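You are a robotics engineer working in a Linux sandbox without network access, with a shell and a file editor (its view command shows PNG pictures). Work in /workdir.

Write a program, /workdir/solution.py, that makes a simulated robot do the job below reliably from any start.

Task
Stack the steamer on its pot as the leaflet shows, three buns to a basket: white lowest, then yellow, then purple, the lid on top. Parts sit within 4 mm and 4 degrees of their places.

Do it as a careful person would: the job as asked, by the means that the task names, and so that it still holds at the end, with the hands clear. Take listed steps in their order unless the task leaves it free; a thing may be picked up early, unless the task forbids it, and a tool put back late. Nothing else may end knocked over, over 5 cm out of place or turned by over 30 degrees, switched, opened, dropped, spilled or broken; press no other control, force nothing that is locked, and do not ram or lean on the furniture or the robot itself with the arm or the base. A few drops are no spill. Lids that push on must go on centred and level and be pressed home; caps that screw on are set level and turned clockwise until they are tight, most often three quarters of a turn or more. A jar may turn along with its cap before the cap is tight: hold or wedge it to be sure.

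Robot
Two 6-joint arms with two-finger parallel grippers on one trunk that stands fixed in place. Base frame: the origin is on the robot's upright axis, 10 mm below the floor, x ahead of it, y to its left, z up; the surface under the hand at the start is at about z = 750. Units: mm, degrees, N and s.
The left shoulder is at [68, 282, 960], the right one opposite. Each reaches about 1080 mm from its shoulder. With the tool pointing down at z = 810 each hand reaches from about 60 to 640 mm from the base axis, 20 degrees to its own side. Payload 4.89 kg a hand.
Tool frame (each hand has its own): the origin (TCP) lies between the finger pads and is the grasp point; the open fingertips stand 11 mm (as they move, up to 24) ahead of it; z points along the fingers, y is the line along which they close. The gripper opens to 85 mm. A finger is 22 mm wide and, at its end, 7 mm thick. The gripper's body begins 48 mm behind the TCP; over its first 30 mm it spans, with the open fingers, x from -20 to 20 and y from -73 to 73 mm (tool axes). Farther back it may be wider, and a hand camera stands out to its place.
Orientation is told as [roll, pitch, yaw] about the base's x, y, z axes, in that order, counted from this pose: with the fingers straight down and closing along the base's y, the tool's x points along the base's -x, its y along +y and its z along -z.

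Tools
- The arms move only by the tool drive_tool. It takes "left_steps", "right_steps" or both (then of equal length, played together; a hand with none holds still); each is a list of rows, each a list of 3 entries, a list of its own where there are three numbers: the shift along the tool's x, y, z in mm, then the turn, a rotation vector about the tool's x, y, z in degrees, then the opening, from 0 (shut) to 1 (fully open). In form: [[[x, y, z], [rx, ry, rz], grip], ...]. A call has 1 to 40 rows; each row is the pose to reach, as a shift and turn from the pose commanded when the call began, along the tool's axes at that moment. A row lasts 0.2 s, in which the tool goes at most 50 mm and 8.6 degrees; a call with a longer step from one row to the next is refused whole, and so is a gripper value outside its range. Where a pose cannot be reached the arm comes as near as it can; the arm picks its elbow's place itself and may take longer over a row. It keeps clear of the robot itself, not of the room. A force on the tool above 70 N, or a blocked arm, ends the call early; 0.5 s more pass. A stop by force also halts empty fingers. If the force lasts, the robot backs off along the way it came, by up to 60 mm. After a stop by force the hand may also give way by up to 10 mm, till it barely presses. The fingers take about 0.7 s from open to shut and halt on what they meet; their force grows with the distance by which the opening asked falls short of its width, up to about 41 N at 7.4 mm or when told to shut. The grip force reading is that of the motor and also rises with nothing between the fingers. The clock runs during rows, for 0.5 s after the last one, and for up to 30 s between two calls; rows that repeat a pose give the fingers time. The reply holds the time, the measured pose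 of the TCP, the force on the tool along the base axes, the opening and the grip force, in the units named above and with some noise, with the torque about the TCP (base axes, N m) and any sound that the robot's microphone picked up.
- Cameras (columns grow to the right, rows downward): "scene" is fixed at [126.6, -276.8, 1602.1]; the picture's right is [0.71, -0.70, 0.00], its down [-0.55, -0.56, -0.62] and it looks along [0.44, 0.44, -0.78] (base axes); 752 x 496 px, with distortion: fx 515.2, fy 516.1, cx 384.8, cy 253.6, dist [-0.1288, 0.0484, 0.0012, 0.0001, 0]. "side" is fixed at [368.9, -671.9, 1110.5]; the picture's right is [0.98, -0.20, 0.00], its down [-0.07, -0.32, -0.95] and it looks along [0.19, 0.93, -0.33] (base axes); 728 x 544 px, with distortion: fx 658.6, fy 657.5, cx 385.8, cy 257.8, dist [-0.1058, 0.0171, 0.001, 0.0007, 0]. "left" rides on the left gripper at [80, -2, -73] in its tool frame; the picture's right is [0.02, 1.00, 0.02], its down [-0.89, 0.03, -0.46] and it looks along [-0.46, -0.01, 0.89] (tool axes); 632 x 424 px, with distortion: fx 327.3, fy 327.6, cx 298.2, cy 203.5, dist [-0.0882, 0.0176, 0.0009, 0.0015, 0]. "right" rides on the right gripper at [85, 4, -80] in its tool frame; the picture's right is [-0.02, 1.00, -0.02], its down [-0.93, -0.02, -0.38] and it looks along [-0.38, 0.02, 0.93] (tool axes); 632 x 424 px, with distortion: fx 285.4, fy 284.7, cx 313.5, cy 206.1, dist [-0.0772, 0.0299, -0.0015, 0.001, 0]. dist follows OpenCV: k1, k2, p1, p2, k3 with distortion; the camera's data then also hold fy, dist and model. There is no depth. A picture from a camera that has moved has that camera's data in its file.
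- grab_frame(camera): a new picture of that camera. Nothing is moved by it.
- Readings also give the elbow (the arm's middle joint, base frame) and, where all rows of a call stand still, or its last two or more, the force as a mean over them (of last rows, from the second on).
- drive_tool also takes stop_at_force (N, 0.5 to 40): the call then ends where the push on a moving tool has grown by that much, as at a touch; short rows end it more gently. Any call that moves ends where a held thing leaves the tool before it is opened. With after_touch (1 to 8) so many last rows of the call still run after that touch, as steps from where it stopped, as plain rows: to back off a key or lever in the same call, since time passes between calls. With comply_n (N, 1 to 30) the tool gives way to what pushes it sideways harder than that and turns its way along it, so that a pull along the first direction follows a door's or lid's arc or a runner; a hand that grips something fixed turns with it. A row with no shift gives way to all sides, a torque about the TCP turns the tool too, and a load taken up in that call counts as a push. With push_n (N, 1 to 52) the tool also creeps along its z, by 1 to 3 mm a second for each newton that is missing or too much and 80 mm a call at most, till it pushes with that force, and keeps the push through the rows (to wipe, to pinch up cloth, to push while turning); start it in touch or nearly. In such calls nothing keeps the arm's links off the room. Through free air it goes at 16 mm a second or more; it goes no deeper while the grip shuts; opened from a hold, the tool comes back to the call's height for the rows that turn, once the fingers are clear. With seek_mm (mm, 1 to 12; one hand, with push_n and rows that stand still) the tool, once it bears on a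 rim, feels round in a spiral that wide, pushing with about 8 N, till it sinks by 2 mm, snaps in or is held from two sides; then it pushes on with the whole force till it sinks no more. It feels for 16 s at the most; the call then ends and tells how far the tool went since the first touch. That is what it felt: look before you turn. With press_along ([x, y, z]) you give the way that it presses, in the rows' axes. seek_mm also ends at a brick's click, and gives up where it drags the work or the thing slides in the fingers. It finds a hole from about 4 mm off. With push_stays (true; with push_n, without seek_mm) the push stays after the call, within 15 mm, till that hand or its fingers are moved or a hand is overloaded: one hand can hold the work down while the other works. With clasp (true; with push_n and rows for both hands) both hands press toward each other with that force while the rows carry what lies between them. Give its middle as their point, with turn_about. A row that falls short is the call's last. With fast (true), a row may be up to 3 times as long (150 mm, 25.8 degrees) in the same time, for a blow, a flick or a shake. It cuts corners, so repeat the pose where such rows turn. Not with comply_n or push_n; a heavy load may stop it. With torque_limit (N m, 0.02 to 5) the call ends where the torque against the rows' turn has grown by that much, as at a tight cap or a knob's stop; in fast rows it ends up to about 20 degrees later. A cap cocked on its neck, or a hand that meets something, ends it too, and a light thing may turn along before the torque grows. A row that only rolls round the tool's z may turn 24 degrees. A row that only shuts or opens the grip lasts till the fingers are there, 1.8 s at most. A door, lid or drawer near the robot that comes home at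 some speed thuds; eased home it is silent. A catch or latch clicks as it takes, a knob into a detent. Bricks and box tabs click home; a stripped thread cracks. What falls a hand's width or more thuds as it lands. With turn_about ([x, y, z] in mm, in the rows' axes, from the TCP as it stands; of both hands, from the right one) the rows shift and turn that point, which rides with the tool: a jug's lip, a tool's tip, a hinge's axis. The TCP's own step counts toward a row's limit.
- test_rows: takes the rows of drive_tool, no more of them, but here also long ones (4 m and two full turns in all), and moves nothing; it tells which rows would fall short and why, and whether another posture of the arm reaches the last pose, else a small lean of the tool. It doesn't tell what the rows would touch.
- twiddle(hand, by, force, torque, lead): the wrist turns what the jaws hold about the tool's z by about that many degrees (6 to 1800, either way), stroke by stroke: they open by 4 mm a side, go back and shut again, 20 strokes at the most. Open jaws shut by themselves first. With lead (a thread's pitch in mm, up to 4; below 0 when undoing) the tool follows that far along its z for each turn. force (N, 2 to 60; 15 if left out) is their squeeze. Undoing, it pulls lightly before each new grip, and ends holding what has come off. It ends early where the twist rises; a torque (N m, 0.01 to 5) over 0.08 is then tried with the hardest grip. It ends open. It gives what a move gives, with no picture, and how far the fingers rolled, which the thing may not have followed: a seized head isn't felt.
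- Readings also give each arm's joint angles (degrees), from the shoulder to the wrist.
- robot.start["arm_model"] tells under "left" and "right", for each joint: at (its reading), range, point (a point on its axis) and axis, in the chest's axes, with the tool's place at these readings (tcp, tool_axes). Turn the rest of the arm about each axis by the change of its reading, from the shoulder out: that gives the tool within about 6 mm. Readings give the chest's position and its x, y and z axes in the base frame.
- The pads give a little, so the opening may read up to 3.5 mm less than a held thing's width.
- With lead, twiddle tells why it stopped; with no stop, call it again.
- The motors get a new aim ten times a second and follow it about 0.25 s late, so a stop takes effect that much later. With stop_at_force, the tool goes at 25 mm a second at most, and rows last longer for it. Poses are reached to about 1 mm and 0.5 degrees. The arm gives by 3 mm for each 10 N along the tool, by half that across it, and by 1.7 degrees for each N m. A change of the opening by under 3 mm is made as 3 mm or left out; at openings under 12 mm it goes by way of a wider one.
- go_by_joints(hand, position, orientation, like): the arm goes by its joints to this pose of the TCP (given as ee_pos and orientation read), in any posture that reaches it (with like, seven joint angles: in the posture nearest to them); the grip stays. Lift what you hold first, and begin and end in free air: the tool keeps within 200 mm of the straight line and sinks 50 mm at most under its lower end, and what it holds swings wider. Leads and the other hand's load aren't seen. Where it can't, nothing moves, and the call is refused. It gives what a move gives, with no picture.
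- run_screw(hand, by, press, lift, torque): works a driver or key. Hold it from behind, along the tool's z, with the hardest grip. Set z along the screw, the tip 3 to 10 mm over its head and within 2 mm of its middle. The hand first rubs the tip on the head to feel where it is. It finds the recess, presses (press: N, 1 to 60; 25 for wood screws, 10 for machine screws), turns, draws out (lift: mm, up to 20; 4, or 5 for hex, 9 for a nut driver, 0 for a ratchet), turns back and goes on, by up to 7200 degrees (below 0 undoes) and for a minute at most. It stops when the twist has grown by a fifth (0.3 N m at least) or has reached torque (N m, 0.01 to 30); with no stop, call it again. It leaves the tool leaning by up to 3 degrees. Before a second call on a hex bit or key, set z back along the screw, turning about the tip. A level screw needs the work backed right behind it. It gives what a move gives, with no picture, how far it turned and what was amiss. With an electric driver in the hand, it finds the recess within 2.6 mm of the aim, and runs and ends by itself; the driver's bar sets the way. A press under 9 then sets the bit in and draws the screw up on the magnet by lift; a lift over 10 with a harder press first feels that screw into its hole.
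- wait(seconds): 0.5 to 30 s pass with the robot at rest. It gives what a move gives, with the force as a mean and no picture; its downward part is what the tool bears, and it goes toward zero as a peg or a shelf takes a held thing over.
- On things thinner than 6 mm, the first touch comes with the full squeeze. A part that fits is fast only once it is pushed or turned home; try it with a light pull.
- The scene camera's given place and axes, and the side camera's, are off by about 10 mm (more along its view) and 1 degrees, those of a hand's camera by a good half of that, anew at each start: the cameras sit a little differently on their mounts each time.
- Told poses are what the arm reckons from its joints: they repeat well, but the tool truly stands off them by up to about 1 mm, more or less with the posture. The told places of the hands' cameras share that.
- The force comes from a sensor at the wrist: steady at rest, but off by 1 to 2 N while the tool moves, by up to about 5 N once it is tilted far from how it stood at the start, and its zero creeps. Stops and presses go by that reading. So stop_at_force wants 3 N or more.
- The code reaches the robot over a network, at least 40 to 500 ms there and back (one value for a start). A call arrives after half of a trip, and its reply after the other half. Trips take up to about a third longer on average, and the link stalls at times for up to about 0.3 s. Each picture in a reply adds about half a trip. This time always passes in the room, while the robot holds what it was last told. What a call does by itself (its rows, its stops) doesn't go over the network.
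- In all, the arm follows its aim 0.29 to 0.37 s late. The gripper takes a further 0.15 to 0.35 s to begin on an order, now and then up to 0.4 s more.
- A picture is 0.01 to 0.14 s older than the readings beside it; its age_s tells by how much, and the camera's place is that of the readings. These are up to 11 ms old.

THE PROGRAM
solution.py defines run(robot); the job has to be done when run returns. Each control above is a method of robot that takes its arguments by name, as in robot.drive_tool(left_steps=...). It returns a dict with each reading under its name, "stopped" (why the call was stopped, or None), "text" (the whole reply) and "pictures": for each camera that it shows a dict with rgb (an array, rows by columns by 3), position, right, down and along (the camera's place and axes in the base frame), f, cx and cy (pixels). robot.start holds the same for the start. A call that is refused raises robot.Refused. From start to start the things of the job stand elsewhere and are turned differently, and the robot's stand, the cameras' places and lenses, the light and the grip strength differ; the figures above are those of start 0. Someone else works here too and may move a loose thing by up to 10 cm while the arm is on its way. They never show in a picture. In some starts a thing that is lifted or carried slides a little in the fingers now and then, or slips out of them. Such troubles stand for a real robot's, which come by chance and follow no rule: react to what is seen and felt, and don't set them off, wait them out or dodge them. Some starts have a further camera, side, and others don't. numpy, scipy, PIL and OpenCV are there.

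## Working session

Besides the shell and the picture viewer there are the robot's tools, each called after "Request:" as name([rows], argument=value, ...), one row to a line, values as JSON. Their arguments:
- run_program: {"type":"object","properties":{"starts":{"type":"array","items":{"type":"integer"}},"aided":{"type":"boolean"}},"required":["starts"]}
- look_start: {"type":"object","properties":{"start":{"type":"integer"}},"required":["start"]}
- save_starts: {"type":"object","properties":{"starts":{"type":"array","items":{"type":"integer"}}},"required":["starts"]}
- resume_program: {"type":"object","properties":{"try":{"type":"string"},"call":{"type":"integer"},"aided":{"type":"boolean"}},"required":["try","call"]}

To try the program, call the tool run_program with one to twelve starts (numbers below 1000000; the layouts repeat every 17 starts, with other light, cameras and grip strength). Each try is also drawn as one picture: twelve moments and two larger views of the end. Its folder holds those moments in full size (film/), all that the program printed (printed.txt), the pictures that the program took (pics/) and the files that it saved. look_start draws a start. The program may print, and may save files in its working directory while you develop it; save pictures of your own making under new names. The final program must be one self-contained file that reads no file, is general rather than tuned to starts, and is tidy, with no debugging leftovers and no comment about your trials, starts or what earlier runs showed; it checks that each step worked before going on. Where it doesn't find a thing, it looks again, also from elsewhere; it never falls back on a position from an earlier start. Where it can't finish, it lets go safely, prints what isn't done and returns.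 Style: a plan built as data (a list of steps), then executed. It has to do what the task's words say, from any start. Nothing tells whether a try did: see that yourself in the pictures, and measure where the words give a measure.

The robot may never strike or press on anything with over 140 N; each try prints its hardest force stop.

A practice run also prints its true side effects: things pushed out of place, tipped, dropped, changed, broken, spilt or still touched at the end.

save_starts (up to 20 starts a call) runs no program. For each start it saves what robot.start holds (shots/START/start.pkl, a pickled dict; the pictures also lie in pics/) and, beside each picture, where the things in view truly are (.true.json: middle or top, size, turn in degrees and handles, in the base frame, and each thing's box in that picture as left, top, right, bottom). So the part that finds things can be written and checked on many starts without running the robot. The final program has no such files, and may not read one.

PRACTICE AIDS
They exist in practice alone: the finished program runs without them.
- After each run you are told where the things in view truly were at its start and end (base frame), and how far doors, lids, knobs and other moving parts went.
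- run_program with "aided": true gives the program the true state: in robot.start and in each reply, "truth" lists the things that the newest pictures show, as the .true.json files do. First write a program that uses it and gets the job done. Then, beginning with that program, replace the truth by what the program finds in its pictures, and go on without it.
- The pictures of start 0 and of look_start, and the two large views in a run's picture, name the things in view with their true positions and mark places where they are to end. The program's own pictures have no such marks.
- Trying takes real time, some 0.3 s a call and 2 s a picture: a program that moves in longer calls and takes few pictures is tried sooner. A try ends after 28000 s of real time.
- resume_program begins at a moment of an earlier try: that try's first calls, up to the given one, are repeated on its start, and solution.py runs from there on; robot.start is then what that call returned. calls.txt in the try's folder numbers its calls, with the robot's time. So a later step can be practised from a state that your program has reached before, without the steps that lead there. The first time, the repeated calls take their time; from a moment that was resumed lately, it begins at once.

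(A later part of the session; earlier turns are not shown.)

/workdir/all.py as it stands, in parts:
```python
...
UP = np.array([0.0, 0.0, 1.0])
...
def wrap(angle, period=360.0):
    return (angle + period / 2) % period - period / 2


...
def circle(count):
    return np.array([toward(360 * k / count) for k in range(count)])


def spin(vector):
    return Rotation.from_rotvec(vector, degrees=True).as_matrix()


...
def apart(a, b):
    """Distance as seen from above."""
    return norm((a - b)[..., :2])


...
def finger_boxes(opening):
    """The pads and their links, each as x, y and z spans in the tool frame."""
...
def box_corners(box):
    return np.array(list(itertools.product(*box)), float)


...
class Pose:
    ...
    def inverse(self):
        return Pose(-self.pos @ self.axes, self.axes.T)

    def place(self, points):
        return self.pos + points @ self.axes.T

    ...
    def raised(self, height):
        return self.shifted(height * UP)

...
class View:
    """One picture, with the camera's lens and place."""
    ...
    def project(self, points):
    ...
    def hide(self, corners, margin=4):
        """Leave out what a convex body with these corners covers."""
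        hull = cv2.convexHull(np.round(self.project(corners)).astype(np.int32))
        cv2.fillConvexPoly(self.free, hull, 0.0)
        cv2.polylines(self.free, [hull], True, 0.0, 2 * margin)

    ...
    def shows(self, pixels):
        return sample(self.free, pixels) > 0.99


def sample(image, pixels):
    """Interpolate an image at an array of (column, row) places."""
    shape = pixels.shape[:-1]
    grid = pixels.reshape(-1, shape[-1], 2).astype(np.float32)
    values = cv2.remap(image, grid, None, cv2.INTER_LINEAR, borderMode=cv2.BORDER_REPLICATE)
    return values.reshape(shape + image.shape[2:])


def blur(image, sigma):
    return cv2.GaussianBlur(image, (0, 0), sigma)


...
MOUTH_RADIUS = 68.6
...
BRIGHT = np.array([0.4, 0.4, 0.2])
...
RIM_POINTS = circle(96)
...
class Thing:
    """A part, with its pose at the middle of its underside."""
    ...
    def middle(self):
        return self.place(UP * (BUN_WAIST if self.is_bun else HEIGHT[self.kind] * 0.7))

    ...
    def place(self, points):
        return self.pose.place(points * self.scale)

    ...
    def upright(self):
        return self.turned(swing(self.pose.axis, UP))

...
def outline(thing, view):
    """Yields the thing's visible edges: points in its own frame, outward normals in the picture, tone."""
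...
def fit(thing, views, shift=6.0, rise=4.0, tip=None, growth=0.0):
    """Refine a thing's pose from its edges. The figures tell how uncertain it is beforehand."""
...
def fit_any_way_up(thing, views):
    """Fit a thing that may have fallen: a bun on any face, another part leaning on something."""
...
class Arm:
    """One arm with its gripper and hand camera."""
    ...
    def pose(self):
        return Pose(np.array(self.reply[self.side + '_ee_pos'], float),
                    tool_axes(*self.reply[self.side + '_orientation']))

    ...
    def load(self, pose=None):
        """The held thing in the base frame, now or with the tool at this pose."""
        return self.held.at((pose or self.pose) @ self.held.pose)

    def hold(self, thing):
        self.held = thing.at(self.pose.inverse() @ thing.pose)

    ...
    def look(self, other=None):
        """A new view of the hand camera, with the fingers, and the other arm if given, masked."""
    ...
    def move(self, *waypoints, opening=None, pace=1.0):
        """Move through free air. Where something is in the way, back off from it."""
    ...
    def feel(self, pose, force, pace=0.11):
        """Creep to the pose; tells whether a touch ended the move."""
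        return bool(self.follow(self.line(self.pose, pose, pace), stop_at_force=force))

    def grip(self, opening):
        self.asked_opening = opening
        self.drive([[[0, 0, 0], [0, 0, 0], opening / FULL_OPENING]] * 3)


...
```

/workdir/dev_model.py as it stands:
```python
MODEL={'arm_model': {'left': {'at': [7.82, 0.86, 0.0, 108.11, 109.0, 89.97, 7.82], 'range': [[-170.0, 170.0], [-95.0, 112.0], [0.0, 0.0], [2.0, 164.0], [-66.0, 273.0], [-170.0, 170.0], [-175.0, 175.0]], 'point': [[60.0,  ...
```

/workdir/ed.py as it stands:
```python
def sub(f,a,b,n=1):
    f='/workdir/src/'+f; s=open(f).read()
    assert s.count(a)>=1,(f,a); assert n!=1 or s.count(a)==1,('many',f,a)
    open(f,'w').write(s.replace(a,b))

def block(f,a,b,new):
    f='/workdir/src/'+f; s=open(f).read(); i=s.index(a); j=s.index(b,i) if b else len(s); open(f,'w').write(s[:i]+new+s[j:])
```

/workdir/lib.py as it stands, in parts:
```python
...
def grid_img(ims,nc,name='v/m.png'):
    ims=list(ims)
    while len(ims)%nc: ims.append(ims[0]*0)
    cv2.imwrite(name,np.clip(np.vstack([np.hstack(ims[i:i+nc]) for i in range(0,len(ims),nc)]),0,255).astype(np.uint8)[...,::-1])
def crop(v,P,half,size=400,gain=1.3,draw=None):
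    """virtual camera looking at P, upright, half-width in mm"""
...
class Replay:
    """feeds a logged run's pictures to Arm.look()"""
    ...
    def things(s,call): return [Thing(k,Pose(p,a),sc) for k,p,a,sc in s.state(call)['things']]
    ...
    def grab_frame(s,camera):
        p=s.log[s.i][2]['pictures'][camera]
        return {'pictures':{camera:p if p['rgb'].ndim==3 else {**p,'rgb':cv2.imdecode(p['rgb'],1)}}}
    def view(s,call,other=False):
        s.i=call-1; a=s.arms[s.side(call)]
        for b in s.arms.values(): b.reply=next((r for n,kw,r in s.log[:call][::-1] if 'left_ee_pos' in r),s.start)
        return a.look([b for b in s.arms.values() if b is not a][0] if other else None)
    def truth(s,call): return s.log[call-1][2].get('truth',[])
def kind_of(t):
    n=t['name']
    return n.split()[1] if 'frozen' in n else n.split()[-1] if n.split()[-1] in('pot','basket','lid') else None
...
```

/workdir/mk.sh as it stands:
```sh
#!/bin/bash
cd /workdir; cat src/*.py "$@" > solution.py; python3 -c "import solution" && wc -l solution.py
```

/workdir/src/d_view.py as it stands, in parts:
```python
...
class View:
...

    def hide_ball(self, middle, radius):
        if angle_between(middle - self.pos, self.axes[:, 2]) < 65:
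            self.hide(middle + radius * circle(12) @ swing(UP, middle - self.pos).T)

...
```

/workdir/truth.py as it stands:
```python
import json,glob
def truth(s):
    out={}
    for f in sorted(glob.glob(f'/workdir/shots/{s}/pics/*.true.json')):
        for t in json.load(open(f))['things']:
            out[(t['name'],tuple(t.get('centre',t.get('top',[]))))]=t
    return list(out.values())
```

Request:
resume_program(try="018_start212", call=353, aided=true)

```text
start 212: the program ran to its end; ended at 1160 s after 264 calls; force stops 0; side effects: bs lid is still touched; picture: runs/021_start212/film.png
truly, at the start (base frame, mm): steamer pot middle [687.0, 87.0, 782.0], turned -113.0 degrees; bamboo steamer basket middle [682.0, 314.0, 780.0], turned -100.0 degrees; frozen white bun middle [519.0, -67.0, 762.0], turned 63.0 degrees; frozen white bun middle [549.0, -219.0, 766.0], turned -88.0 degrees; frozen white bun middle [517.0, -169.0, 766.0], turned 64.0 degrees; bamboo steamer basket middle [678.0, 499.0, 780.0], turned -53.0 degrees; frozen yellow bun middle [712.0, -228.0, 766.0], turned -88.0 degrees; frozen yellow bun middle [766.0, -142.0, 766.0], turned 48.0 degrees; frozen yellow bun middle [629.0, -253.0, 766.0], turned 34.0 degrees; bamboo steamer basket middle [847.0, 269.0, 780.0], turned -35.0 degrees; frozen purple bun middle [640.0, -186.0, 766.0], turned -104.0 degrees; frozen purple bun middle [613.0, -42.0, 766.0], turned -42.0 degrees; frozen purple bun middle [766.0, -65.0, 766.0], turned 80.0 degrees; bamboo steamer lid middle [872.0, 455.0, 778.0], turned 121.0 degrees; green bun board middle [648.0, -152.0, 745.0], turned -103.0 degrees; tea towel middle [664.0, -399.0, 766.0], its own corners [[652.0,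 -319.0, 742.0], [596.0, -385.0, 753.0], [706.0, -464.0, 764.0], [654.0, -452.0, 810.0]], 15% lying open
truly, at the end (base frame, mm): steamer pot middle [687.0, 88.0, 782.0], turned -114.0 degrees; bamboo steamer basket middle [688.0, 90.0, 847.0], turned -114.0 degrees; bamboo steamer basket middle [690.0, 92.0, 956.0], turned -109.0 degrees; bamboo steamer basket middle [689.0, 91.0, 901.0], turned -115.0 degrees; frozen purple bun middle [723.0, 118.0, 956.0], turned -41.0 degrees; frozen purple bun middle [661.0, 115.0, 956.0], turned 80.0 degrees; bamboo steamer lid middle [690.0, 92.0, 1025.0], turned 43.0 degrees; bun steamer leaflet middle [945.0, -79.0, 874.0], turned -103.0 degrees; green bun board middle [648.0, -152.0, 745.0], turned -103.0 degrees; tea towel middle [664.0, -399.0, 766.0], its own corners [[652.0, -319.0, 742.0], [596.0, -385.0, 753.0], [706.0, -464.0, 764.0], [654.0, -452.0, 810.0]], 15% lying open; green basket board middle [787.0, 376.0, 745.0], turned -105.0 degrees
```

```bash
cd /workdir && cat runs/021*/trace.txt | paste - - 
```

```text
rel 195 lid 7 z 55 b [0 1 2]	rel 199 lid 0 z 54 b [0 0 0]
rel 198 lid 0 z 53 b [0 0 0]	rel 197 lid 0 z 53 b [0 0 0]
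rel 196 lid 0 z 53 b [0 0 0]	rel 194 lid 0 z 53 b [0 0 0]
rel 193 lid 8 z 55 b [0 2 2]	rel 198 lid 0 z 55 b [0 0 0]
rel 197 lid 0 z 55 b [0 0 0]	rel 195 lid 0 z 55 b [0 0 0]
rel 194 lid 0 z 55 b [0 0 0]	rel 193 lid 0 z 55 b [0 0 0]
rel 192 lid 0 z 54 b [0 0 0]	rel 189 lid -1 z 63 b [0 0 0]
rel 188 lid -1 z 58 b [0 0 0]	rel 186 lid 0 z 58 b [0 0 0]
rel 185 lid 0 z 58 b [0 0 0]	rel 184 lid 0 z 59 b [0 0 0]
rel 183 lid 0 z 58 b [0 0 0]	rel 181 lid 0 z 58 b [0 0 0]
rel 180 lid 0 z 58 b [0 0 0]	rel 179 lid 0 z 58 b [1 0 0]
rel 178 lid 0 z 58 b [0 0 0]	rel 177 lid 0 z 58 b [0 0 0]
rel 175 lid 0 z 58 b [1 0 0]	rel 174 lid 0 z 61 b [0 1 0]
rel 173 lid 0 z 58 b [0 0 0]	rel 172 lid 0 z 57 b [0 0 0]
rel 170 lid 0 z 57 b [0 0 0]	rel 169 lid 0 z 57 b [0 0 0]
rel 168 lid 0 z 57 b [0 0 0]	rel 167 lid 0 z 57 b [0 0 0]
rel 165 lid 0 z 58 b [0 0 0]	rel 165 lid 0 z 57 b [0 0 0]
rel 163 lid 0 z 57 b [0 0 0]	rel 161 lid 1 z 57 b [0 0 0]
rel 161 lid 0 z 57 b [0 0 0]	rel 159 lid 0 z 57 b [0 0 0]
rel 158 lid 0 z 57 b [0 0 0]	rel 157 lid 0 z 57 b [0 0 0]
rel 156 lid 0 z 57 b [0 0 0]	rel 155 lid 0 z 57 b [0 0 0]
rel 153 lid 0 z 57 b [0 0 0]	rel 152 lid 0 z 56 b [0 0 0]
```

```bash
cd /workdir && python3 - <<'E'
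from lib import *
R=Replay('018_start212'); v=R.view(353); a=R.arms['left']; th=R.things(353)[-1]; a.hold(th)
open('dev_model.py','a').write(f"CAL={a.camera_error.tolist()}\nHELD={a.held.pose.pos.tolist()},{a.held.pose.axes.tolist()},{float(th.scale)}\n")
E
cat > dev_lid.py <<'E'

def run(robot):
    if 'arm_model' not in robot.start: robot.start.update(MODEL)
    a=Arm(robot,'left'); a.asked_opening=0.0; a.camera_error=np.array(CAL); a.held=Thing('lid',Pose(np.array(HELD[0]),np.array(HELD[1])),HELD[2])
    def T():
        t=sorted([t for t in robot.grab_frame(camera='right')['truth'] if 'bamboo' in t['name']],key=lambda t:-t['centre'][2])
        return np.array([t[k]['centre']+[t[k]['yaw']] for k in (0,1)])
    z=a.load().pose.pos[2]; out=[]
    for k,(rel,force,pace) in enumerate(TESTS):
        a.hold(fit(a.load(),[a.look()],3,3,4)); s=T(); l=a.load().upright()
        top=Pose(np.r_[l.pose.pos[:2]+(s[1]-s[0])[:2]*.7,z],spin(UP*wrap(rel-s[0,3]+s[1,3]))@l.pose.axes)@a.held.pose.inverse()
        a.move(top.raised(-2),pace=.3); s=T()
        a.feel(top.raised(-22),force,pace=pace); e=T()
        out.append(f"F{force:.0f} rel {(s[0,3]-s[1,3])%360:.0f} lid {(e-s)[0,3]:.0f} z {e[0,2]-e[1,2]:.0f} b {(e-s)[1,[0,1,3]].astype(int)}")
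        a.move(top,pace=.3)
    open('trace.txt','w').write('\n'.join(out))
TESTS=[(rel,f,p) for rel in (195,195,194,196,202,187,180,180,172,165,165,157,150,150) for f,p in ((3.,.012),(4.,.03),(7.,.06))]
E
./mk.sh dev_lid.py dev_model.py
```

```text
1591 solution.py
```

Request:
resume_program(try="018_start212", call=353, aided=true)

```text
start 212: the program ran to its end; ended at 1215 s after 294 calls; force stops 0; side effects: bs lid is still touched; picture: runs/022_start212/film.png
truly, at the start (base frame, mm): steamer pot middle [687.0, 87.0, 782.0], turned -113.0 degrees; bamboo steamer basket middle [682.0, 314.0, 780.0], turned -100.0 degrees; frozen white bun middle [519.0, -67.0, 762.0], turned 63.0 degrees; frozen white bun middle [549.0, -219.0, 766.0], turned -88.0 degrees; frozen white bun middle [517.0, -169.0, 766.0], turned 64.0 degrees; bamboo steamer basket middle [678.0, 499.0, 780.0], turned -53.0 degrees; frozen yellow bun middle [712.0, -228.0, 766.0], turned -88.0 degrees; frozen yellow bun middle [766.0, -142.0, 766.0], turned 48.0 degrees; frozen yellow bun middle [629.0, -253.0, 766.0], turned 34.0 degrees; bamboo steamer basket middle [847.0, 269.0, 780.0], turned -35.0 degrees; frozen purple bun middle [640.0, -186.0, 766.0], turned -104.0 degrees; frozen purple bun middle [613.0, -42.0, 766.0], turned -42.0 degrees; frozen purple bun middle [766.0, -65.0, 766.0], turned 80.0 degrees; bamboo steamer lid middle [872.0, 455.0, 778.0], turned 121.0 degrees; green bun board middle [648.0, -152.0, 745.0], turned -103.0 degrees; tea towel middle [664.0, -399.0, 766.0], its own corners [[652.0, -319.0, 742.0], [596.0, -385.0, 753.0], [706.0, -464.0, 764.0], [654.0, -452.0, 810.0]], 15% lying open
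truly, at the end (base frame, mm): steamer pot middle [687.0, 87.0, 782.0], turned -114.0 degrees; bamboo steamer basket middle [686.0, 85.0, 847.0], turned -113.0 degrees; bamboo steamer basket middle [688.0, 84.0, 956.0], turned -108.0 degrees; bamboo steamer basket middle [686.0, 84.0, 901.0], turned -113.0 degrees; frozen purple bun middle [714.0, 106.0, 956.0], turned -44.0 degrees; frozen purple bun middle [657.0, 94.0, 956.0], turned 75.0 degrees; bamboo steamer lid middle [688.0, 84.0, 1022.0], turned 42.0 degrees; bun steamer leaflet middle [945.0, -79.0, 874.0], turned -103.0 degrees; green bun board middle [648.0, -152.0, 745.0], turned -103.0 degrees; tea towel middle [664.0, -399.0, 766.0], its own corners [[652.0, -319.0, 742.0], [596.0, -385.0, 753.0], [706.0, -464.0, 764.0], [654.0, -452.0, 810.0]], 15% lying open; green basket board middle [787.0, 376.0, 745.0], turned -105.0 degrees
```

```bash
cd /workdir && cat runs/022*/trace.txt | paste - - - 
```

```text
F3 rel 195 lid 0 z 53 b [0 0 0]	F4 rel 195 lid 0 z 53 b [0 0 0]	F7 rel 195 lid 0 z 53 b [0 0 0]
F3 rel 195 lid 4 z 54 b [0 2 1]	F4 rel 195 lid 0 z 53 b [0 0 0]	F7 rel 195 lid 13 z 56 b [ 3 -3  0]
F3 rel 194 lid 0 z 53 b [0 0 0]	F4 rel 194 lid 0 z 53 b [0 0 0]	F7 rel 194 lid 0 z 53 b [0 0 0]
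F3 rel 196 lid 0 z 53 b [0 0 0]	F4 rel 196 lid 0 z 53 b [0 0 0]	F7 rel 196 lid 0 z 53 b [0 0 0]
F3 rel 202 lid 0 z 53 b [0 0 0]	F4 rel 202 lid 0 z 53 b [0 0 0]	F7 rel 202 lid 1 z 56 b [-3  0  3]
F3 rel 187 lid 0 z 53 b [0 0 0]	F4 rel 187 lid 0 z 53 b [0 0 0]	F7 rel 187 lid 0 z 53 b [0 0 0]
F3 rel 180 lid -1 z 53 b [0 0 0]	F4 rel 181 lid -1 z 53 b [0 0 0]	F7 rel 180 lid 0 z 53 b [0 0 0]
F3 rel 180 lid 0 z 53 b [0 0 0]	F4 rel 180 lid 0 z 53 b [0 0 0]	F7 rel 180 lid 0 z 53 b [0 0 0]
F3 rel 172 lid 0 z 53 b [0 0 0]	F4 rel 172 lid 0 z 53 b [0 0 0]	F7 rel 172 lid 0 z 53 b [0 0 0]
F3 rel 165 lid 0 z 53 b [0 0 0]	F4 rel 165 lid 0 z 53 b [0 0 0]	F7 rel 165 lid 0 z 53 b [0 0 0]
F3 rel 165 lid 0 z 53 b [0 0 0]	F4 rel 165 lid 0 z 53 b [0 0 0]	F7 rel 165 lid 0 z 53 b [0 0 0]
F3 rel 157 lid 0 z 53 b [0 0 0]	F4 rel 157 lid 0 z 53 b [0 0 0]	F7 rel 157 lid 0 z 53 b [0 0 0]
F3 rel 150 lid 0 z 53 b [0 0 0]	F4 rel 150 lid 0 z 53 b [0 0 0]	F7 rel 150 lid 0 z 53 b [0 0 0]
F3 rel 150 lid 0 z 53 b [0 0 0]	F4 rel 150 lid 0 z 53 b [0 0 0]	F7 rel 150 lid 0 z 53 b [0 0 0]
```

```bash
cd /workdir && cat > dev_lid.py <<'E'

def run(robot):
    if 'arm_model' not in robot.start: robot.start.update(MODEL)
    a=Arm(robot,'left'); a.asked_opening=0.0; a.camera_error=np.array(CAL); a.held=Thing('lid',Pose(np.array(HELD[0]),np.array(HELD[1])),HELD[2])
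    def T():
        t=sorted([t for t in robot.grab_frame(camera='right')['truth'] if 'bamboo' in t['name']],key=lambda t:-t['centre'][2])
        return np.array([t[k]['centre']+[t[k]['yaw']] for k in (0,1)])
    z=a.load().pose.pos[2]; out=[]; H=a.held
    for k,(rel,force,pace) in enumerate(TESTS):
        a.hold(fit(a.load(),[a.look()],3,3,4)); s=T(); l=a.load().upright()
        top=Pose(np.r_[l.pose.pos[:2]+(s[1]-s[0])[:2]*.7,z],spin(UP*wrap(rel-s[0,3]+s[1,3]))@l.pose.axes)@a.held.pose.inverse()
        a.move(top.raised(-2),pace=.3); s=T()
        if force: hit=a.feel(top.raised(-22),force,pace=pace)
        else: hit=a.feel(a.pose.raised(53+2-(s[0,2]-s[1,2])),4.,pace=pace); a.grip(55)
        e=T()
        out.append(f"F{force:.0f}{'*' if hit else ' '} rel {(s[0,3]-s[1,3])%360:.0f} lid {(e-s)[0,3]:.0f} z {e[0,2]-e[1,2]:.0f} b {(e-s)[1,[0,1,3]].astype(int)}")
        if not force: a.move(fit(a.load(),[a.look()],3,3,2).upright().pose@H.pose.inverse(),pace=.3); a.grip(0); a.held=H
        a.move(a.pose.raised(14),pace=.3)
    open('trace.txt','w').write('\n'.join(out))
TESTS=[(rel,f,p) for rel in [195]*20 for f,p in ((0.,.03),(0.,.03),(4.,.03))]
E
./mk.sh dev_lid.py dev_model.py
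```

```text
1594 solution.py
```

Request:
resume_program(try="018_start212", call=353, aided=true)

```text
start 212: the program ran to its end; ended at 1620 s after 580 calls; force stops 0; side effects: bs lid is still touched; picture: runs/023_start212/film.png
truly, at the start (base frame, mm): steamer pot middle [687.0, 87.0, 782.0], turned -113.0 degrees; bamboo steamer basket middle [682.0, 314.0, 780.0], turned -100.0 degrees; frozen white bun middle [519.0, -67.0, 762.0], turned 63.0 degrees; frozen white bun middle [549.0, -219.0, 766.0], turned -88.0 degrees; frozen white bun middle [517.0, -169.0, 766.0], turned 64.0 degrees; bamboo steamer basket middle [678.0, 499.0, 780.0], turned -53.0 degrees; frozen yellow bun middle [712.0, -228.0, 766.0], turned -88.0 degrees; frozen yellow bun middle [766.0, -142.0, 766.0], turned 48.0 degrees; frozen yellow bun middle [629.0, -253.0, 766.0], turned 34.0 degrees; bamboo steamer basket middle [847.0, 269.0, 780.0], turned -35.0 degrees; frozen purple bun middle [640.0, -186.0, 766.0], turned -104.0 degrees; frozen purple bun middle [613.0, -42.0, 766.0], turned -42.0 degrees; frozen purple bun middle [766.0, -65.0, 766.0], turned 80.0 degrees; bamboo steamer lid middle [872.0, 455.0, 778.0], turned 121.0 degrees; green bun board middle [648.0, -152.0, 745.0], turned -103.0 degrees; tea towel middle [664.0, -399.0, 766.0], its own corners [[652.0, -319.0, 742.0], [596.0, -385.0, 753.0], [706.0, -464.0, 764.0], [654.0, -452.0, 810.0]], 15% lying open
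truly, at the end (base frame, mm): steamer pot middle [682.0, 86.0, 782.0], turned -114.0 degrees; bamboo steamer basket middle [681.0, 85.0, 847.0], turned -115.0 degrees; bamboo steamer basket middle [685.0, 83.0, 956.0], turned -97.0 degrees; bamboo steamer basket middle [683.0, 84.0, 901.0], turned -116.0 degrees; frozen purple bun middle [676.0, 125.0, 956.0], turned -15.0 degrees; frozen purple bun middle [642.0, 98.0, 960.0], turned 25.0 degrees; bamboo steamer lid middle [685.0, 83.0, 1026.0], turned 101.0 degrees; bun steamer leaflet middle [945.0, -79.0, 874.0], turned -103.0 degrees; green bun board middle [648.0, -152.0, 745.0], turned -103.0 degrees; tea towel middle [664.0, -399.0, 766.0], its own corners [[652.0, -319.0, 742.0], [596.0, -385.0, 753.0], [706.0, -464.0, 764.0], [654.0, -452.0, 810.0]], 15% lying open; green basket board middle [787.0, 376.0, 745.0], turned -105.0 degrees
```

```bash
cd /workdir && cat runs/023*/trace.txt | paste - - -
```

```text
F0  rel 195 lid 0 z 53 b [0 0 0]	F0  rel 195 lid 0 z 53 b [0 0 0]	F4* rel 195 lid 0 z 53 b [0 0 0]
F0  rel 195 lid 0 z 53 b [0 0 0]	F0  rel 195 lid 0 z 53 b [0 0 0]	F4* rel 195 lid 0 z 53 b [0 0 0]
F0  rel 195 lid 0 z 53 b [0 0 0]	F0  rel 195 lid 0 z 53 b [0 0 0]	F4* rel 195 lid 0 z 53 b [0 0 0]
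F0  rel 195 lid 0 z 53 b [0 0 0]	F0  rel 195 lid 24 z 56 b [-2 -2  1]	F4* rel 195 lid 0 z 53 b [0 0 0]
F0  rel 195 lid 0 z 53 b [0 0 0]	F0  rel 195 lid 0 z 53 b [0 0 0]	F4* rel 195 lid 0 z 53 b [0 0 0]
F0  rel 195 lid 0 z 53 b [0 0 0]	F0  rel 195 lid 0 z 53 b [0 0 0]	F4* rel 195 lid 4 z 54 b [ 0 -1  0]
F0  rel 195 lid 0 z 53 b [0 0 0]	F0* rel 195 lid 0 z 53 b [-1  0  0]	F4* rel 195 lid 0 z 53 b [0 0 0]
F0  rel 195 lid -1 z 53 b [0 0 0]	F0  rel 196 lid -1 z 53 b [0 0 0]	F4* rel 195 lid 0 z 53 b [0 0 0]
F0  rel 195 lid 0 z 53 b [0 0 0]	F0  rel 195 lid -1 z 53 b [0 0 0]	F4* rel 196 lid 0 z 53 b [0 0 0]
F0  rel 195 lid -1 z 53 b [0 0 0]	F0* rel 195 lid 0 z 53 b [0 0 0]	F4* rel 195 lid 0 z 53 b [0 0 0]
F0  rel 195 lid 0 z 53 b [0 0 0]	F0  rel 195 lid 0 z 53 b [0 0 0]	F4* rel 195 lid 0 z 53 b [0 0 0]
F0  rel 195 lid 0 z 53 b [0 0 0]	F0  rel 195 lid 0 z 53 b [0 0 0]	F4* rel 195 lid -1 z 53 b [0 0 0]
F0  rel 196 lid 0 z 53 b [0 0 0]	F0  rel 194 lid 16 z 53 b [0 1 3]	F4* rel 195 lid 0 z 53 b [0 0 0]
F0  rel 195 lid 1 z 53 b [0 0 0]	F0  rel 195 lid 0 z 53 b [0 0 0]	F4* rel 195 lid 0 z 53 b [0 0 0]
F0  rel 195 lid 0 z 53 b [0 0 0]	F0* rel 195 lid 0 z 53 b [-1  0  0]	F4* rel 195 lid 0 z 53 b [0 0 0]
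F0  rel 195 lid -1 z 53 b [0 0 0]	F0  rel 195 lid 0 z 53 b [0 0 0]	F4  rel 195 lid 0 z 53 b [0 0 0]
F0  rel 195 lid 0 z 53 b [0 0 0]	F0  rel 195 lid 0 z 53 b [0 0 0]	F4  rel 195 lid 0 z 53 b [0 0 0]
F0  rel 195 lid 0 z 53 b [0 0 0]	F0  rel 195 lid 0 z 53 b [0 0 0]	F4  rel 195 lid 0 z 53 b [0 0 0]
F0  rel 195 lid 0 z 53 b [0 0 0]	F0  rel 195 lid 0 z 53 b [0 0 0]	F4* rel 196 lid 0 z 53 b [ 1 -1  0]
F0  rel 195 lid -1 z 53 b [0 0 0]	F0  rel 195 lid 0 z 53 b [0 0 0]	F4* rel 195 lid 3 z 56 b [0 0 0]
```

```bash
cd /workdir && ls runs/023*/pics | head -8; ls runs/023*/pics | wc -l; cat > t41.py <<'E'
from lib import *
import json
def grain(lid, view):
    pixels = view.project(lid.place(circle(360)[:, None] * np.arange(24.0, 72.0)[:, None] + UP * 26))
    grey = blur(sample(view.log, pixels) @ BRIGHT, 1.0)
    return np.clip(grey - cv2.blur(grey, (1, 15)), -0.03, 0.03) * view.shows(pixels)
R=Replay('018_start212'); ref=R.view(353); a=R.arms['left']; lid=R.things(353)[-1]
F=sorted(glob.glob('runs/023*/pics/*left.png')); i=0
def load(f,op):
    j=json.load(open(f[:-4]+'.json')); j['rgb']=cv2.imread(f)[...,::-1]; v=View(j); v.pos,v.axes=ref.pos,ref.axes
    for b in finger_boxes(op): v.hide(a.pose.place(box_corners(b)),5)
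    l=fit(lid,[v],3,3,3); return grain(l,v)
out=[]
for l in open(glob.glob('runs/023*')[0]+'/trace.txt'):
    if i+1>=len(F): break
    if l.startswith('F0'):
        p,q=load(F[i],29),load(F[i+1],55); i+=2
        s=np.array([np.sum(np.roll(p,t,0)*q) for t in range(-30,31)])/math.sqrt((p*p).sum()*(q*q).sum())
        out.append(f"{l.split()[4]}:{s.argmax()-30}({s.max():.2f},{s[30]:.2f})")
    else: i+=1
print(*out); grid_img([np.repeat((x.T*4000+128)[...,None],3,2) for x in(p,q)],1)
E
python3 t41.py
```

```text
404_left.json
404_left.png
405_left.json
405_left.png
406_right.json
406_right.png
408_right.json
408_right.png
562
0:0(0.60,0.60) 0:5(0.33,-0.11) 0:0(0.58,0.58) 0:0(0.41,0.41) 0:6(0.49,-0.14) 0:0(0.38,0.38) 0:0(0.57,0.57) 24:0(0.43,0.43) 0:0(0.40,0.40) 0:4(0.39,0.04) 0:0(0.51,0.51) 0:0(0.40,0.40) 0:4(0.43,0.10) 0:9(0.35,-0.01) -1:0(0.57,0.57) -1:0(0.44,0.44) 0:0(0.56,0.56) -1:0(0.41,0.41) -1:0(0.57,0.57) 0:-1(0.36,0.32) 0:0(0.57,0.57) 0:0(0.41,0.41) 0:0(0.58,0.58) 0:0(0.40,0.40) 0:0(0.58,0.58) 16:0(0.42,0.42) 1:0(0.43,0.43) 0:1(0.31,0.25) 0:0(0.57,0.57) 0:0(0.28,0.28) -1:0(0.53,0.53) 0:0(0.33,0.33) 0:0(0.51,0.51) 0:0(0.27,0.27) 0:0(0.53,0.53) 0:0(0.31,0.31) 0:0(0.51,0.51) 0:0(0.29,0.29) -1:0(0.46,0.46) 0:5(0.22,0.00)
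```

```bash
cd /workdir && sed -i 's/; i=0$/; i=1/' t41.py && python3 t41.py
```

```text
0:0(0.51,0.51) 0:0(0.47,0.47) 0:0(0.50,0.50) 0:0(0.49,0.49) 0:0(0.49,0.49) 0:0(0.53,0.53) 0:0(0.49,0.49) 24:24(0.32,0.08) 0:0(0.55,0.55) 0:0(0.52,0.52) 0:0(0.51,0.51) 0:0(0.51,0.51) 0:0(0.53,0.53) 0:0(0.48,0.48) -1:-1(0.50,0.50) -1:-1(0.50,0.50) 0:-1(0.51,0.51) -1:0(0.49,0.49) -1:0(0.51,0.51) 0:-3(0.14,0.02) 0:0(0.52,0.52) 0:0(0.55,0.55) 0:0(0.52,0.52) 0:0(0.52,0.52) 0:0(0.53,0.53) 16:16(0.35,0.12) 1:0(0.41,0.41) 0:0(0.41,0.41) 0:0(0.40,0.40) 0:1(0.23,0.22) -1:0(0.37,0.37) 0:0(0.39,0.39) 0:0(0.20,0.20) 0:0(0.39,0.39) 0:0(0.36,0.36) 0:0(0.38,0.38) 0:0(0.39,0.39) 0:0(0.36,0.36) -1:0(0.30,0.30) 0:0(0.33,0.33)
```

```bash
cd /workdir && cat > e4.py <<'E'
from ed import *
sub('d_view.py','''    def hide_ball(self''','''    def through(self, window):
        """The same picture, with all left out that does not show through a convex window."""
        view = copy.copy(self)
        view.free = np.ones_like(self.free)
        view.hide(window, 0)
        view.free = self.free * (1 - view.free)
        return view

    def hide_ball(self''')
E
python3 e4.py; cat > t42.py <<'E'
from lib import *
R=Replay('019_start205'); ims=[]
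for end in (443,521,622,667,765):
    K=[c for c in R.calls if c<=end][-4:]; V=[R.view(c,True) for c in K]; TH=R.things(end)
    B=max([t for t in TH if t.kind=='basket'],key=lambda t:t.middle[2]); th=max([t for t in TH if t.kind=='yellow'],key=lambda t:t.middle[2])
    tr=max([t for c in K for t in R.truth(c) if kind_of(t)=='yellow'],key=lambda t:t['centre'][2])
    W=V
    for z in (46,60): W=[v.through(B.place(RIM_POINTS*(MOUTH_RADIUS-1)+UP*z)) for v in W]
    o=[]
    for X in (V,W):
        b=fit_any_way_up(th,X); o+=[b.place(UP*16)-tr['centre'],round(b.tilt),round(b.support,2),'|']
    print(end,tr['tilt'],round(apart(np.array(tr['centre']),B.middle)/B.scale),*o)
    if end in(443,521,622): ims+=[crop(v,b.middle,45,220,1.3,[(b.place(next(outline(b,v))[0]),(255,0,0))]) for v in V]
grid_img(ims,4)
E
python3 t42.py
```

```text
443 108 51 [ 0.18 -3.31 -0.76] 100 0.6 | [-0.68  0.73 -1.29] 112 0.82 |
521 103 55 [-1.12 -2.16 -0.26] 99 0.62 | [-2.79 -2.57 -0.51] 107 0.9 |
622 104 55 [ 2.41 -1.28 -2.96] 126 0.63 | [-0.01 -4.39  5.39] 0 0.87 |
667 104 55 [ 4.07 -1.61  0.42] 95 0.65 | [-0.18 -4.26  5.64] 0 0.86 |
765 151 35 [-0.13  0.46  0.59] 146 0.89 | [-0.13  0.46  0.59] 146 0.89 |
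```

```bash
cd /workdir && ls && cat mk.sh && wc -l src/*.py && cat src/a_head.py src/b_const.py src/c_geom.py src/d_view.py
```

```text
acc.py
all.py
ba0.py
base0.py
cal0.py
cam0.py
dev_collect.py
dev_drop.py
dev_exp.py
dev_exp2.py
dev_lid.py
dev_model.py
dev_rec.py
dev_room.py
dev_trace.py
dev_two.py
e1.py
e2.py
e3.py
e4.py
ed.py
lc.py
lib.py
lint.py
lm.py
mk.sh
mkres.py
mont.py
pics
room.py
runs
shots
solution.py
src
src_bak1
src_bak2
start0
t1.py
t10.py
t11.py
t12.py
t13.py
t13b.py
t14.py
t15.py
t16.py
t17.py
t18.py
t19.py
t2.py
t20.py
t21.py
t22.py
t23.py
t24.py
t25.py
t26.py
t27.py
t28.py
t29.py
t3.py
t30.py
t31.py
t32.py
t33.py
t34.py
t35.py
t36.py
t37.py
t38.py
t39.py
t4.py
t40.py
t41.py
t42.py
t5.py
t6.py
t7.py
t8.py
t9.py
tr.sh
tri.py
truth.py
v
#!/bin/bash
cd /workdir; cat src/*.py "$@" > solution.py; python3 -c "import solution" && wc -l solution.py
   21 src/a_head.py
   38 src/b_const.py
  118 src/c_geom.py
  141 src/d_view.py
  126 src/e_shapes.py
  171 src/f_fit.py
  105 src/f_know.py
  175 src/g_arm.py
  164 src/h_space.py
  519 src/k_job.py
 1578 total
"""Stack a bamboo steamer on its pot: three baskets with three buns each, then the lid.

The hand cameras are first calibrated on the table top. Every part is then found by fitting
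its known shape to pictures, and each step of PLAN is repeated until pictures confirm it.
Lengths are in mm and angles in degrees, in the robot's base frame.
"""
import copy
import functools
import itertools
import math
from collections import Counter
from dataclasses import dataclass, field, replace

import cv2
import numpy as np
from scipy.ndimage import maximum_filter
from scipy.optimize import least_squares
from scipy.spatial import cKDTree
from scipy.spatial.distance import cdist
from scipy.spatial.transform import Rotation


@dataclass(frozen=True)
class Step:
    """Put a part of this kind on this tier; a bun goes to the slot at this angle."""
    kind: str
    tier: int
    slot: float = 0.0

    def __str__(self):
        return f'{self.kind} bun in basket {self.tier}' if self.kind in BUNS else f'{self.kind} on tier {self.tier}'


BUNS = ('white', 'yellow', 'purple')

# As in the leaflet, all slats run along the pot's x axis, square to its handles, and the
# slots' angles are counted from that axis.
PLAN = [Step('basket', 1), Step('white', 1, 150), Step('white', 1, 270), Step('white', 1, 30),
        Step('basket', 2), Step('yellow', 2, 150), Step('yellow', 2, 270), Step('yellow', 2, 30),
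        Step('basket', 3), Step('purple', 3, 150), Step('purple', 3, 270), Step('purple', 3, 30),
        Step('lid', 4)]
COVERS = [step for step in PLAN if step.kind not in BUNS]
ATTEMPTS = 12

FULL_OPENING = 85.0
ROW_SHIFT, ROW_TURN = 45.0, 7.8
ROUGH_TABLE = 745.0
HEADROOM = 380.0  # the hands travel no higher than this over the table

# Views for calibration: roll, pitch and yaw of the tool, its distance, and its aim's offset.
CALIBRATION_VIEWS = [((0, -10, 0), 360, (40, 0)), ((0, 15, 85), 250, (0, -30)), ((22, 25, 20), 300, (-40, -50)),
                     ((0, 28, 0), 230, (-30, 0)), ((-22, 20, -20), 330, (0, 50)), ((0, 15, -85), 370, (-40, 20))]

# Views over the whole table, in rows: x, y, roll and pitch of the tool.
SURVEY_VIEWS = {'right': [[(600, 0, 0, 20), (600, -120, 0, 20), (600, -240, -8, 20)],
                          [(680, -240, 0, -15), (680, -120, 0, -15), (680, 0, 0, -15)]],
                'left': [[(640, 360, 22, 26), (640, 240, 10, 26), (640, 120, 0, 26)],
                         [(760, 130, 0, -15), (760, 250, 8, -10), (760, 370, 20, -5)]]}


# ---------------------------------------------------------------- geometry

UP = np.array([0.0, 0.0, 1.0])
FINGERS_DOWN = np.diag([-1.0, 1.0, -1.0])


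def norm(v):
    return np.linalg.norm(v, axis=-1)


def unit(v):
    return v / np.maximum(norm(v), 1e-9)[..., None]


def wrap(angle, period=360.0):
    return (angle + period / 2) % period - period / 2


def heading(v):
    return math.degrees(math.atan2(v[1], v[0]))


def toward(angle):
    return np.array([math.cos(math.radians(angle)), math.sin(math.radians(angle)), 0.0])


def circle(count):
    return np.array([toward(360 * k / count) for k in range(count)])


def spin(vector):
    return Rotation.from_rotvec(vector, degrees=True).as_matrix()


def spin_vector(matrix):
    return Rotation.from_matrix(matrix).as_rotvec(degrees=True)


def angle_between(a, b):
    return math.degrees(math.atan2(norm(np.cross(a, b)), a @ b))


def swing(a, b):
    """The shortest rotation that takes direction a to direction b."""
    return spin(unit(np.cross(a, b)) * angle_between(a, b))


def tool_axes(roll, pitch, yaw):
    return Rotation.from_euler('xyz', [roll, pitch, yaw], degrees=True).as_matrix() @ FINGERS_DOWN


def apart(a, b):
    """Distance as seen from above."""
    return norm((a - b)[..., :2])


def tip_length(opening):
    """How far the fingertips stand ahead of the TCP; they swing on an arc."""
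    return math.sqrt(57.0 ** 2 - (opening / 2 - 6.0) ** 2) - 32.8


def finger_boxes(opening):
    """The pads and their links, each as x, y and z spans in the tool frame."""
    half, tip = opening / 2, tip_length(opening)
    one_side = [((-11, 11), (half, half + 8), (tip - 20, tip)),
                ((-11, 11), (half, half + 15), (tip - 38, tip - 20)),
                ((-14, 14), (half + 2, half + 30), (tip - 52, tip - 36)),
                ((-20, 20), (half - 14, max(half + 31, 54)), (tip - 78, tip - 50))]
    return [(x, (side * y[0], side * y[1]), z) for side in (1, -1) for x, y, z in one_side]


@functools.lru_cache
def hand_spheres(opening):
    """Rows of x, y, z and radius in the tool frame: the corners of the fingers, then the body."""
    half, tip = opening / 2, tip_length(opening)
    corners = [(11, 0, 0), (11, 7.5, 0), (0, 7.5, 0), (11, 8, 10), (0, 8, 10), (11, 0, 18), (11, 13, 20),
               (0, 13, 20), (11, 19, 30), (11, 0, 37), (13, 24, 38), (0, 24, 38), (13, 28, 44), (19.5, 2, 43),
               (19.5, 13, 43), (13.5, 31, 52), (0, 31, 52)]
    quarter = [(x, half + y, tip - back, 0) for x, y, back in corners]
    quarter += [(0, half + 12, tip - 75, 20), (0, 45, -80, 22), (0, 0, -100, 42), (18, 0, -135, 45), (0, 0, -190, 45)]
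    return np.unique([(i * x, j * y, z, r) for x, y, z, r in quarter for i in (1, -1) for j in (1, -1)], axis=0)


def box_corners(box):
    return np.array(list(itertools.product(*box)), float)


@dataclass(frozen=True, eq=False)
class Pose:
    pos: np.ndarray
    axes: np.ndarray = field(default_factory=lambda: np.eye(3))

    def __matmul__(self, other):
        return Pose(self.place(other.pos), self.axes @ other.axes)

    def inverse(self):
        return Pose(-self.pos @ self.axes, self.axes.T)

    def place(self, points):
        return self.pos + points @ self.axes.T

    def local(self, points):
        return (points - self.pos) @ self.axes

    def shifted(self, shift):
        return Pose(self.pos + shift, self.axes)

    def raised(self, height):
        return self.shifted(height * UP)

    def at_height(self, z):
        return self.raised(z - self.pos[2])

    @property
    def axis(self):
        return self.axes[:, 2]


# ---------------------------------------------------------------- pictures

class View:
    """One picture, with the camera's lens and place."""

    def __init__(self, picture):
        self.rgb = blur(np.asarray(picture['rgb'], np.float32), 0.7) + 12.0
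        self.pos = np.array(picture['position'], float)
        u, _, v = np.linalg.svd(np.array([picture[k] for k in ('right', 'down', 'along')], float).T)
        self.axes = u @ v
        self.focal = np.array([picture['f'], picture.get('fy', picture['f'])])
        self.centre = np.array([picture['cx'], picture['cy']])
        self.dist = np.array(picture.get('dist', np.zeros(5)), float)
        self.log = np.log(self.rgb)
        self.free = np.zeros(self.rgb.shape[:2], np.float32)
        self.free[3:-3, 3:-3] = 1.0

    def corrected(self, error):
        """The same picture, with the camera shifted and turned along its own axes."""
        view = copy.copy(self)
        view.pos = self.pos + self.axes @ error[:3]
        view.axes = self.axes @ spin(error[3:6])
        return view

    def project(self, points):
        local = (points - self.pos) @ self.axes
        depth = np.maximum(local[..., 2], 0.4 * norm(local))
        x, y = local[..., 0] / depth, local[..., 1] / depth
        k1, k2, p1, p2, k3 = self.dist
        r = np.minimum(x * x + y * y, 2.4)  # the lens model holds only within the picture
        gain = 1 + r * (k1 + r * (k2 + r * k3))
        bent = np.stack([x * gain + 2 * p1 * x * y + p2 * (r + 2 * x * x),
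                         y * gain + p1 * (r + 2 * y * y) + 2 * p2 * x * y], -1)
        return bent * self.focal + self.centre

    def hide(self, corners, margin=4):
        """Leave out what a convex body with these corners covers."""
        hull = cv2.convexHull(np.round(self.project(corners)).astype(np.int32))
        cv2.fillConvexPoly(self.free, hull, 0.0)
        cv2.polylines(self.free, [hull], True, 0.0, 2 * margin)

    def through(self, window):
        """The same picture, with all left out that does not show through a convex window."""
        view = copy.copy(self)
        view.free = np.ones_like(self.free)
        view.hide(window, 0)
        view.free = self.free * (1 - view.free)
        return view

    def hide_ball(self, middle, radius):
        if angle_between(middle - self.pos, self.axes[:, 2]) < 65:
            self.hide(middle + radius * circle(12) @ swing(UP, middle - self.pos).T)

    def shows(self, pixels):
        return sample(self.free, pixels) > 0.99


def sample(image, pixels):
    """Interpolate an image at an array of (column, row) places."""
    shape = pixels.shape[:-1]
    grid = pixels.reshape(-1, shape[-1], 2).astype(np.float32)
    values = cv2.remap(image, grid, None, cv2.INTER_LINEAR, borderMode=cv2.BORDER_REPLICATE)
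    return values.reshape(shape + image.shape[2:])


def blur(image, sigma):
    return cv2.GaussianBlur(image, (0, 0), sigma)


def level_grid(centre, half, pitch):
    """Points of a level square; columns run along x and rows along y."""
    steps = np.arange(-round(half / pitch), round(half / pitch) + 1) * pitch
    return centre + np.stack(np.broadcast_arrays(steps[None, :], steps[:, None], 0.0), -1)


def peak_offset(before, at, after):
    """Where the parabola through three neighbouring values has its top."""
    return np.clip(0.5 * (before - after) / np.minimum(before - 2 * at + after, -1e-9), -1, 1)


def table_matches(views, centre, pitch, reach):
    """Pairs of camera rays that meet the same patch of table texture."""
    grid = level_grid(centre, 260, pitch)
    half, maps = int(18 / pitch), []
    for view in views:
        pixels = view.project(grid)
        grey = sample(view.log, pixels).mean(-1)
        detail = blur(grey, 1) - blur(grey, 5)
        whole = cv2.erode(view.shows(pixels).astype(np.uint8), np.ones((2 * half + 1,) * 2))
        maps.append((detail / np.sqrt(blur(detail * detail, 6) + 1e-6), whole))
    wide = half + reach
    spots = list(itertools.product(range(wide, len(grid) - wide, half), repeat=2))
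    matches = []
    for i, j in itertools.combinations(range(len(views)), 2):
        pairs = []
        for r, c in spots:
            if not (maps[i][1][r, c] and maps[j][1][r, c]):
                continue
            score = cv2.matchTemplate(maps[j][0][r - wide:r + wide + 1, c - wide:c + wide + 1],
                                      maps[i][0][r - half:r + half + 1, c - half:c + half + 1],
                                      cv2.TM_CCOEFF_NORMED)
            _, best, _, (u, v) = cv2.minMaxLoc(score)
            if best > 0.7 and 0 < u < 2 * reach and 0 < v < 2 * reach:
                shift = [u - reach + peak_offset(*score[v, u - 1:u + 2]),
                         v - reach + peak_offset(*score[v - 1:v + 2, u]), 0.0]
                pairs.append([grid[r, c], grid[r, c] + pitch * np.array(shift)])
        if pairs:
            ends = np.array(pairs).transpose(1, 0, 2)
            matches.append([(k, (end - views[k].pos) @ views[k].axes) for k, end in zip((i, j), ends)])
    return matches


def calibrate(views, centre):
    """A hand camera's mounting error and the table's height, such that all views agree.

    Also returns how many patches of the table agree with the result.
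    """
    guess = np.r_[np.zeros(6), centre[2]]
    spread = np.array([6, 6, 6, 0.6, 0.6, 0.6, 30])

    def misfit(x, matches):
        fixed = [view.corrected(x) for view in views]
        gaps = [0.3 * (x - guess) / spread]
        for pair in matches:
            hits = []
            for k, rays in pair:
                rays = rays @ fixed[k].axes.T
                hits.append(fixed[k].pos + rays * (x[6] - fixed[k].pos[2]) / rays[:, 2:])
            height = sum(fixed[k].pos[2] - x[6] for k, _ in pair)
            gaps.append((hits[0] - hits[1])[:, :2].ravel() * 600 / height)
        return np.concatenate(gaps)

    x = guess
    for pitch, reach, noise in ((2.0, 16, 1.5), (2.0, 5, 0.8), (1.25, 4, 0.4)):
        matches = table_matches([view.corrected(x) for view in views], np.r_[centre[:2], x[6]], pitch, reach)
        for loss in ('soft_l1', 'cauchy'):
            fit = least_squares(misfit, x, loss=loss, f_scale=noise, args=(matches,))
            x = fit.x
    return x[:6], x[6], int((norm(fit.fun[7:].reshape(-1, 2)) < 0.8).sum())
```

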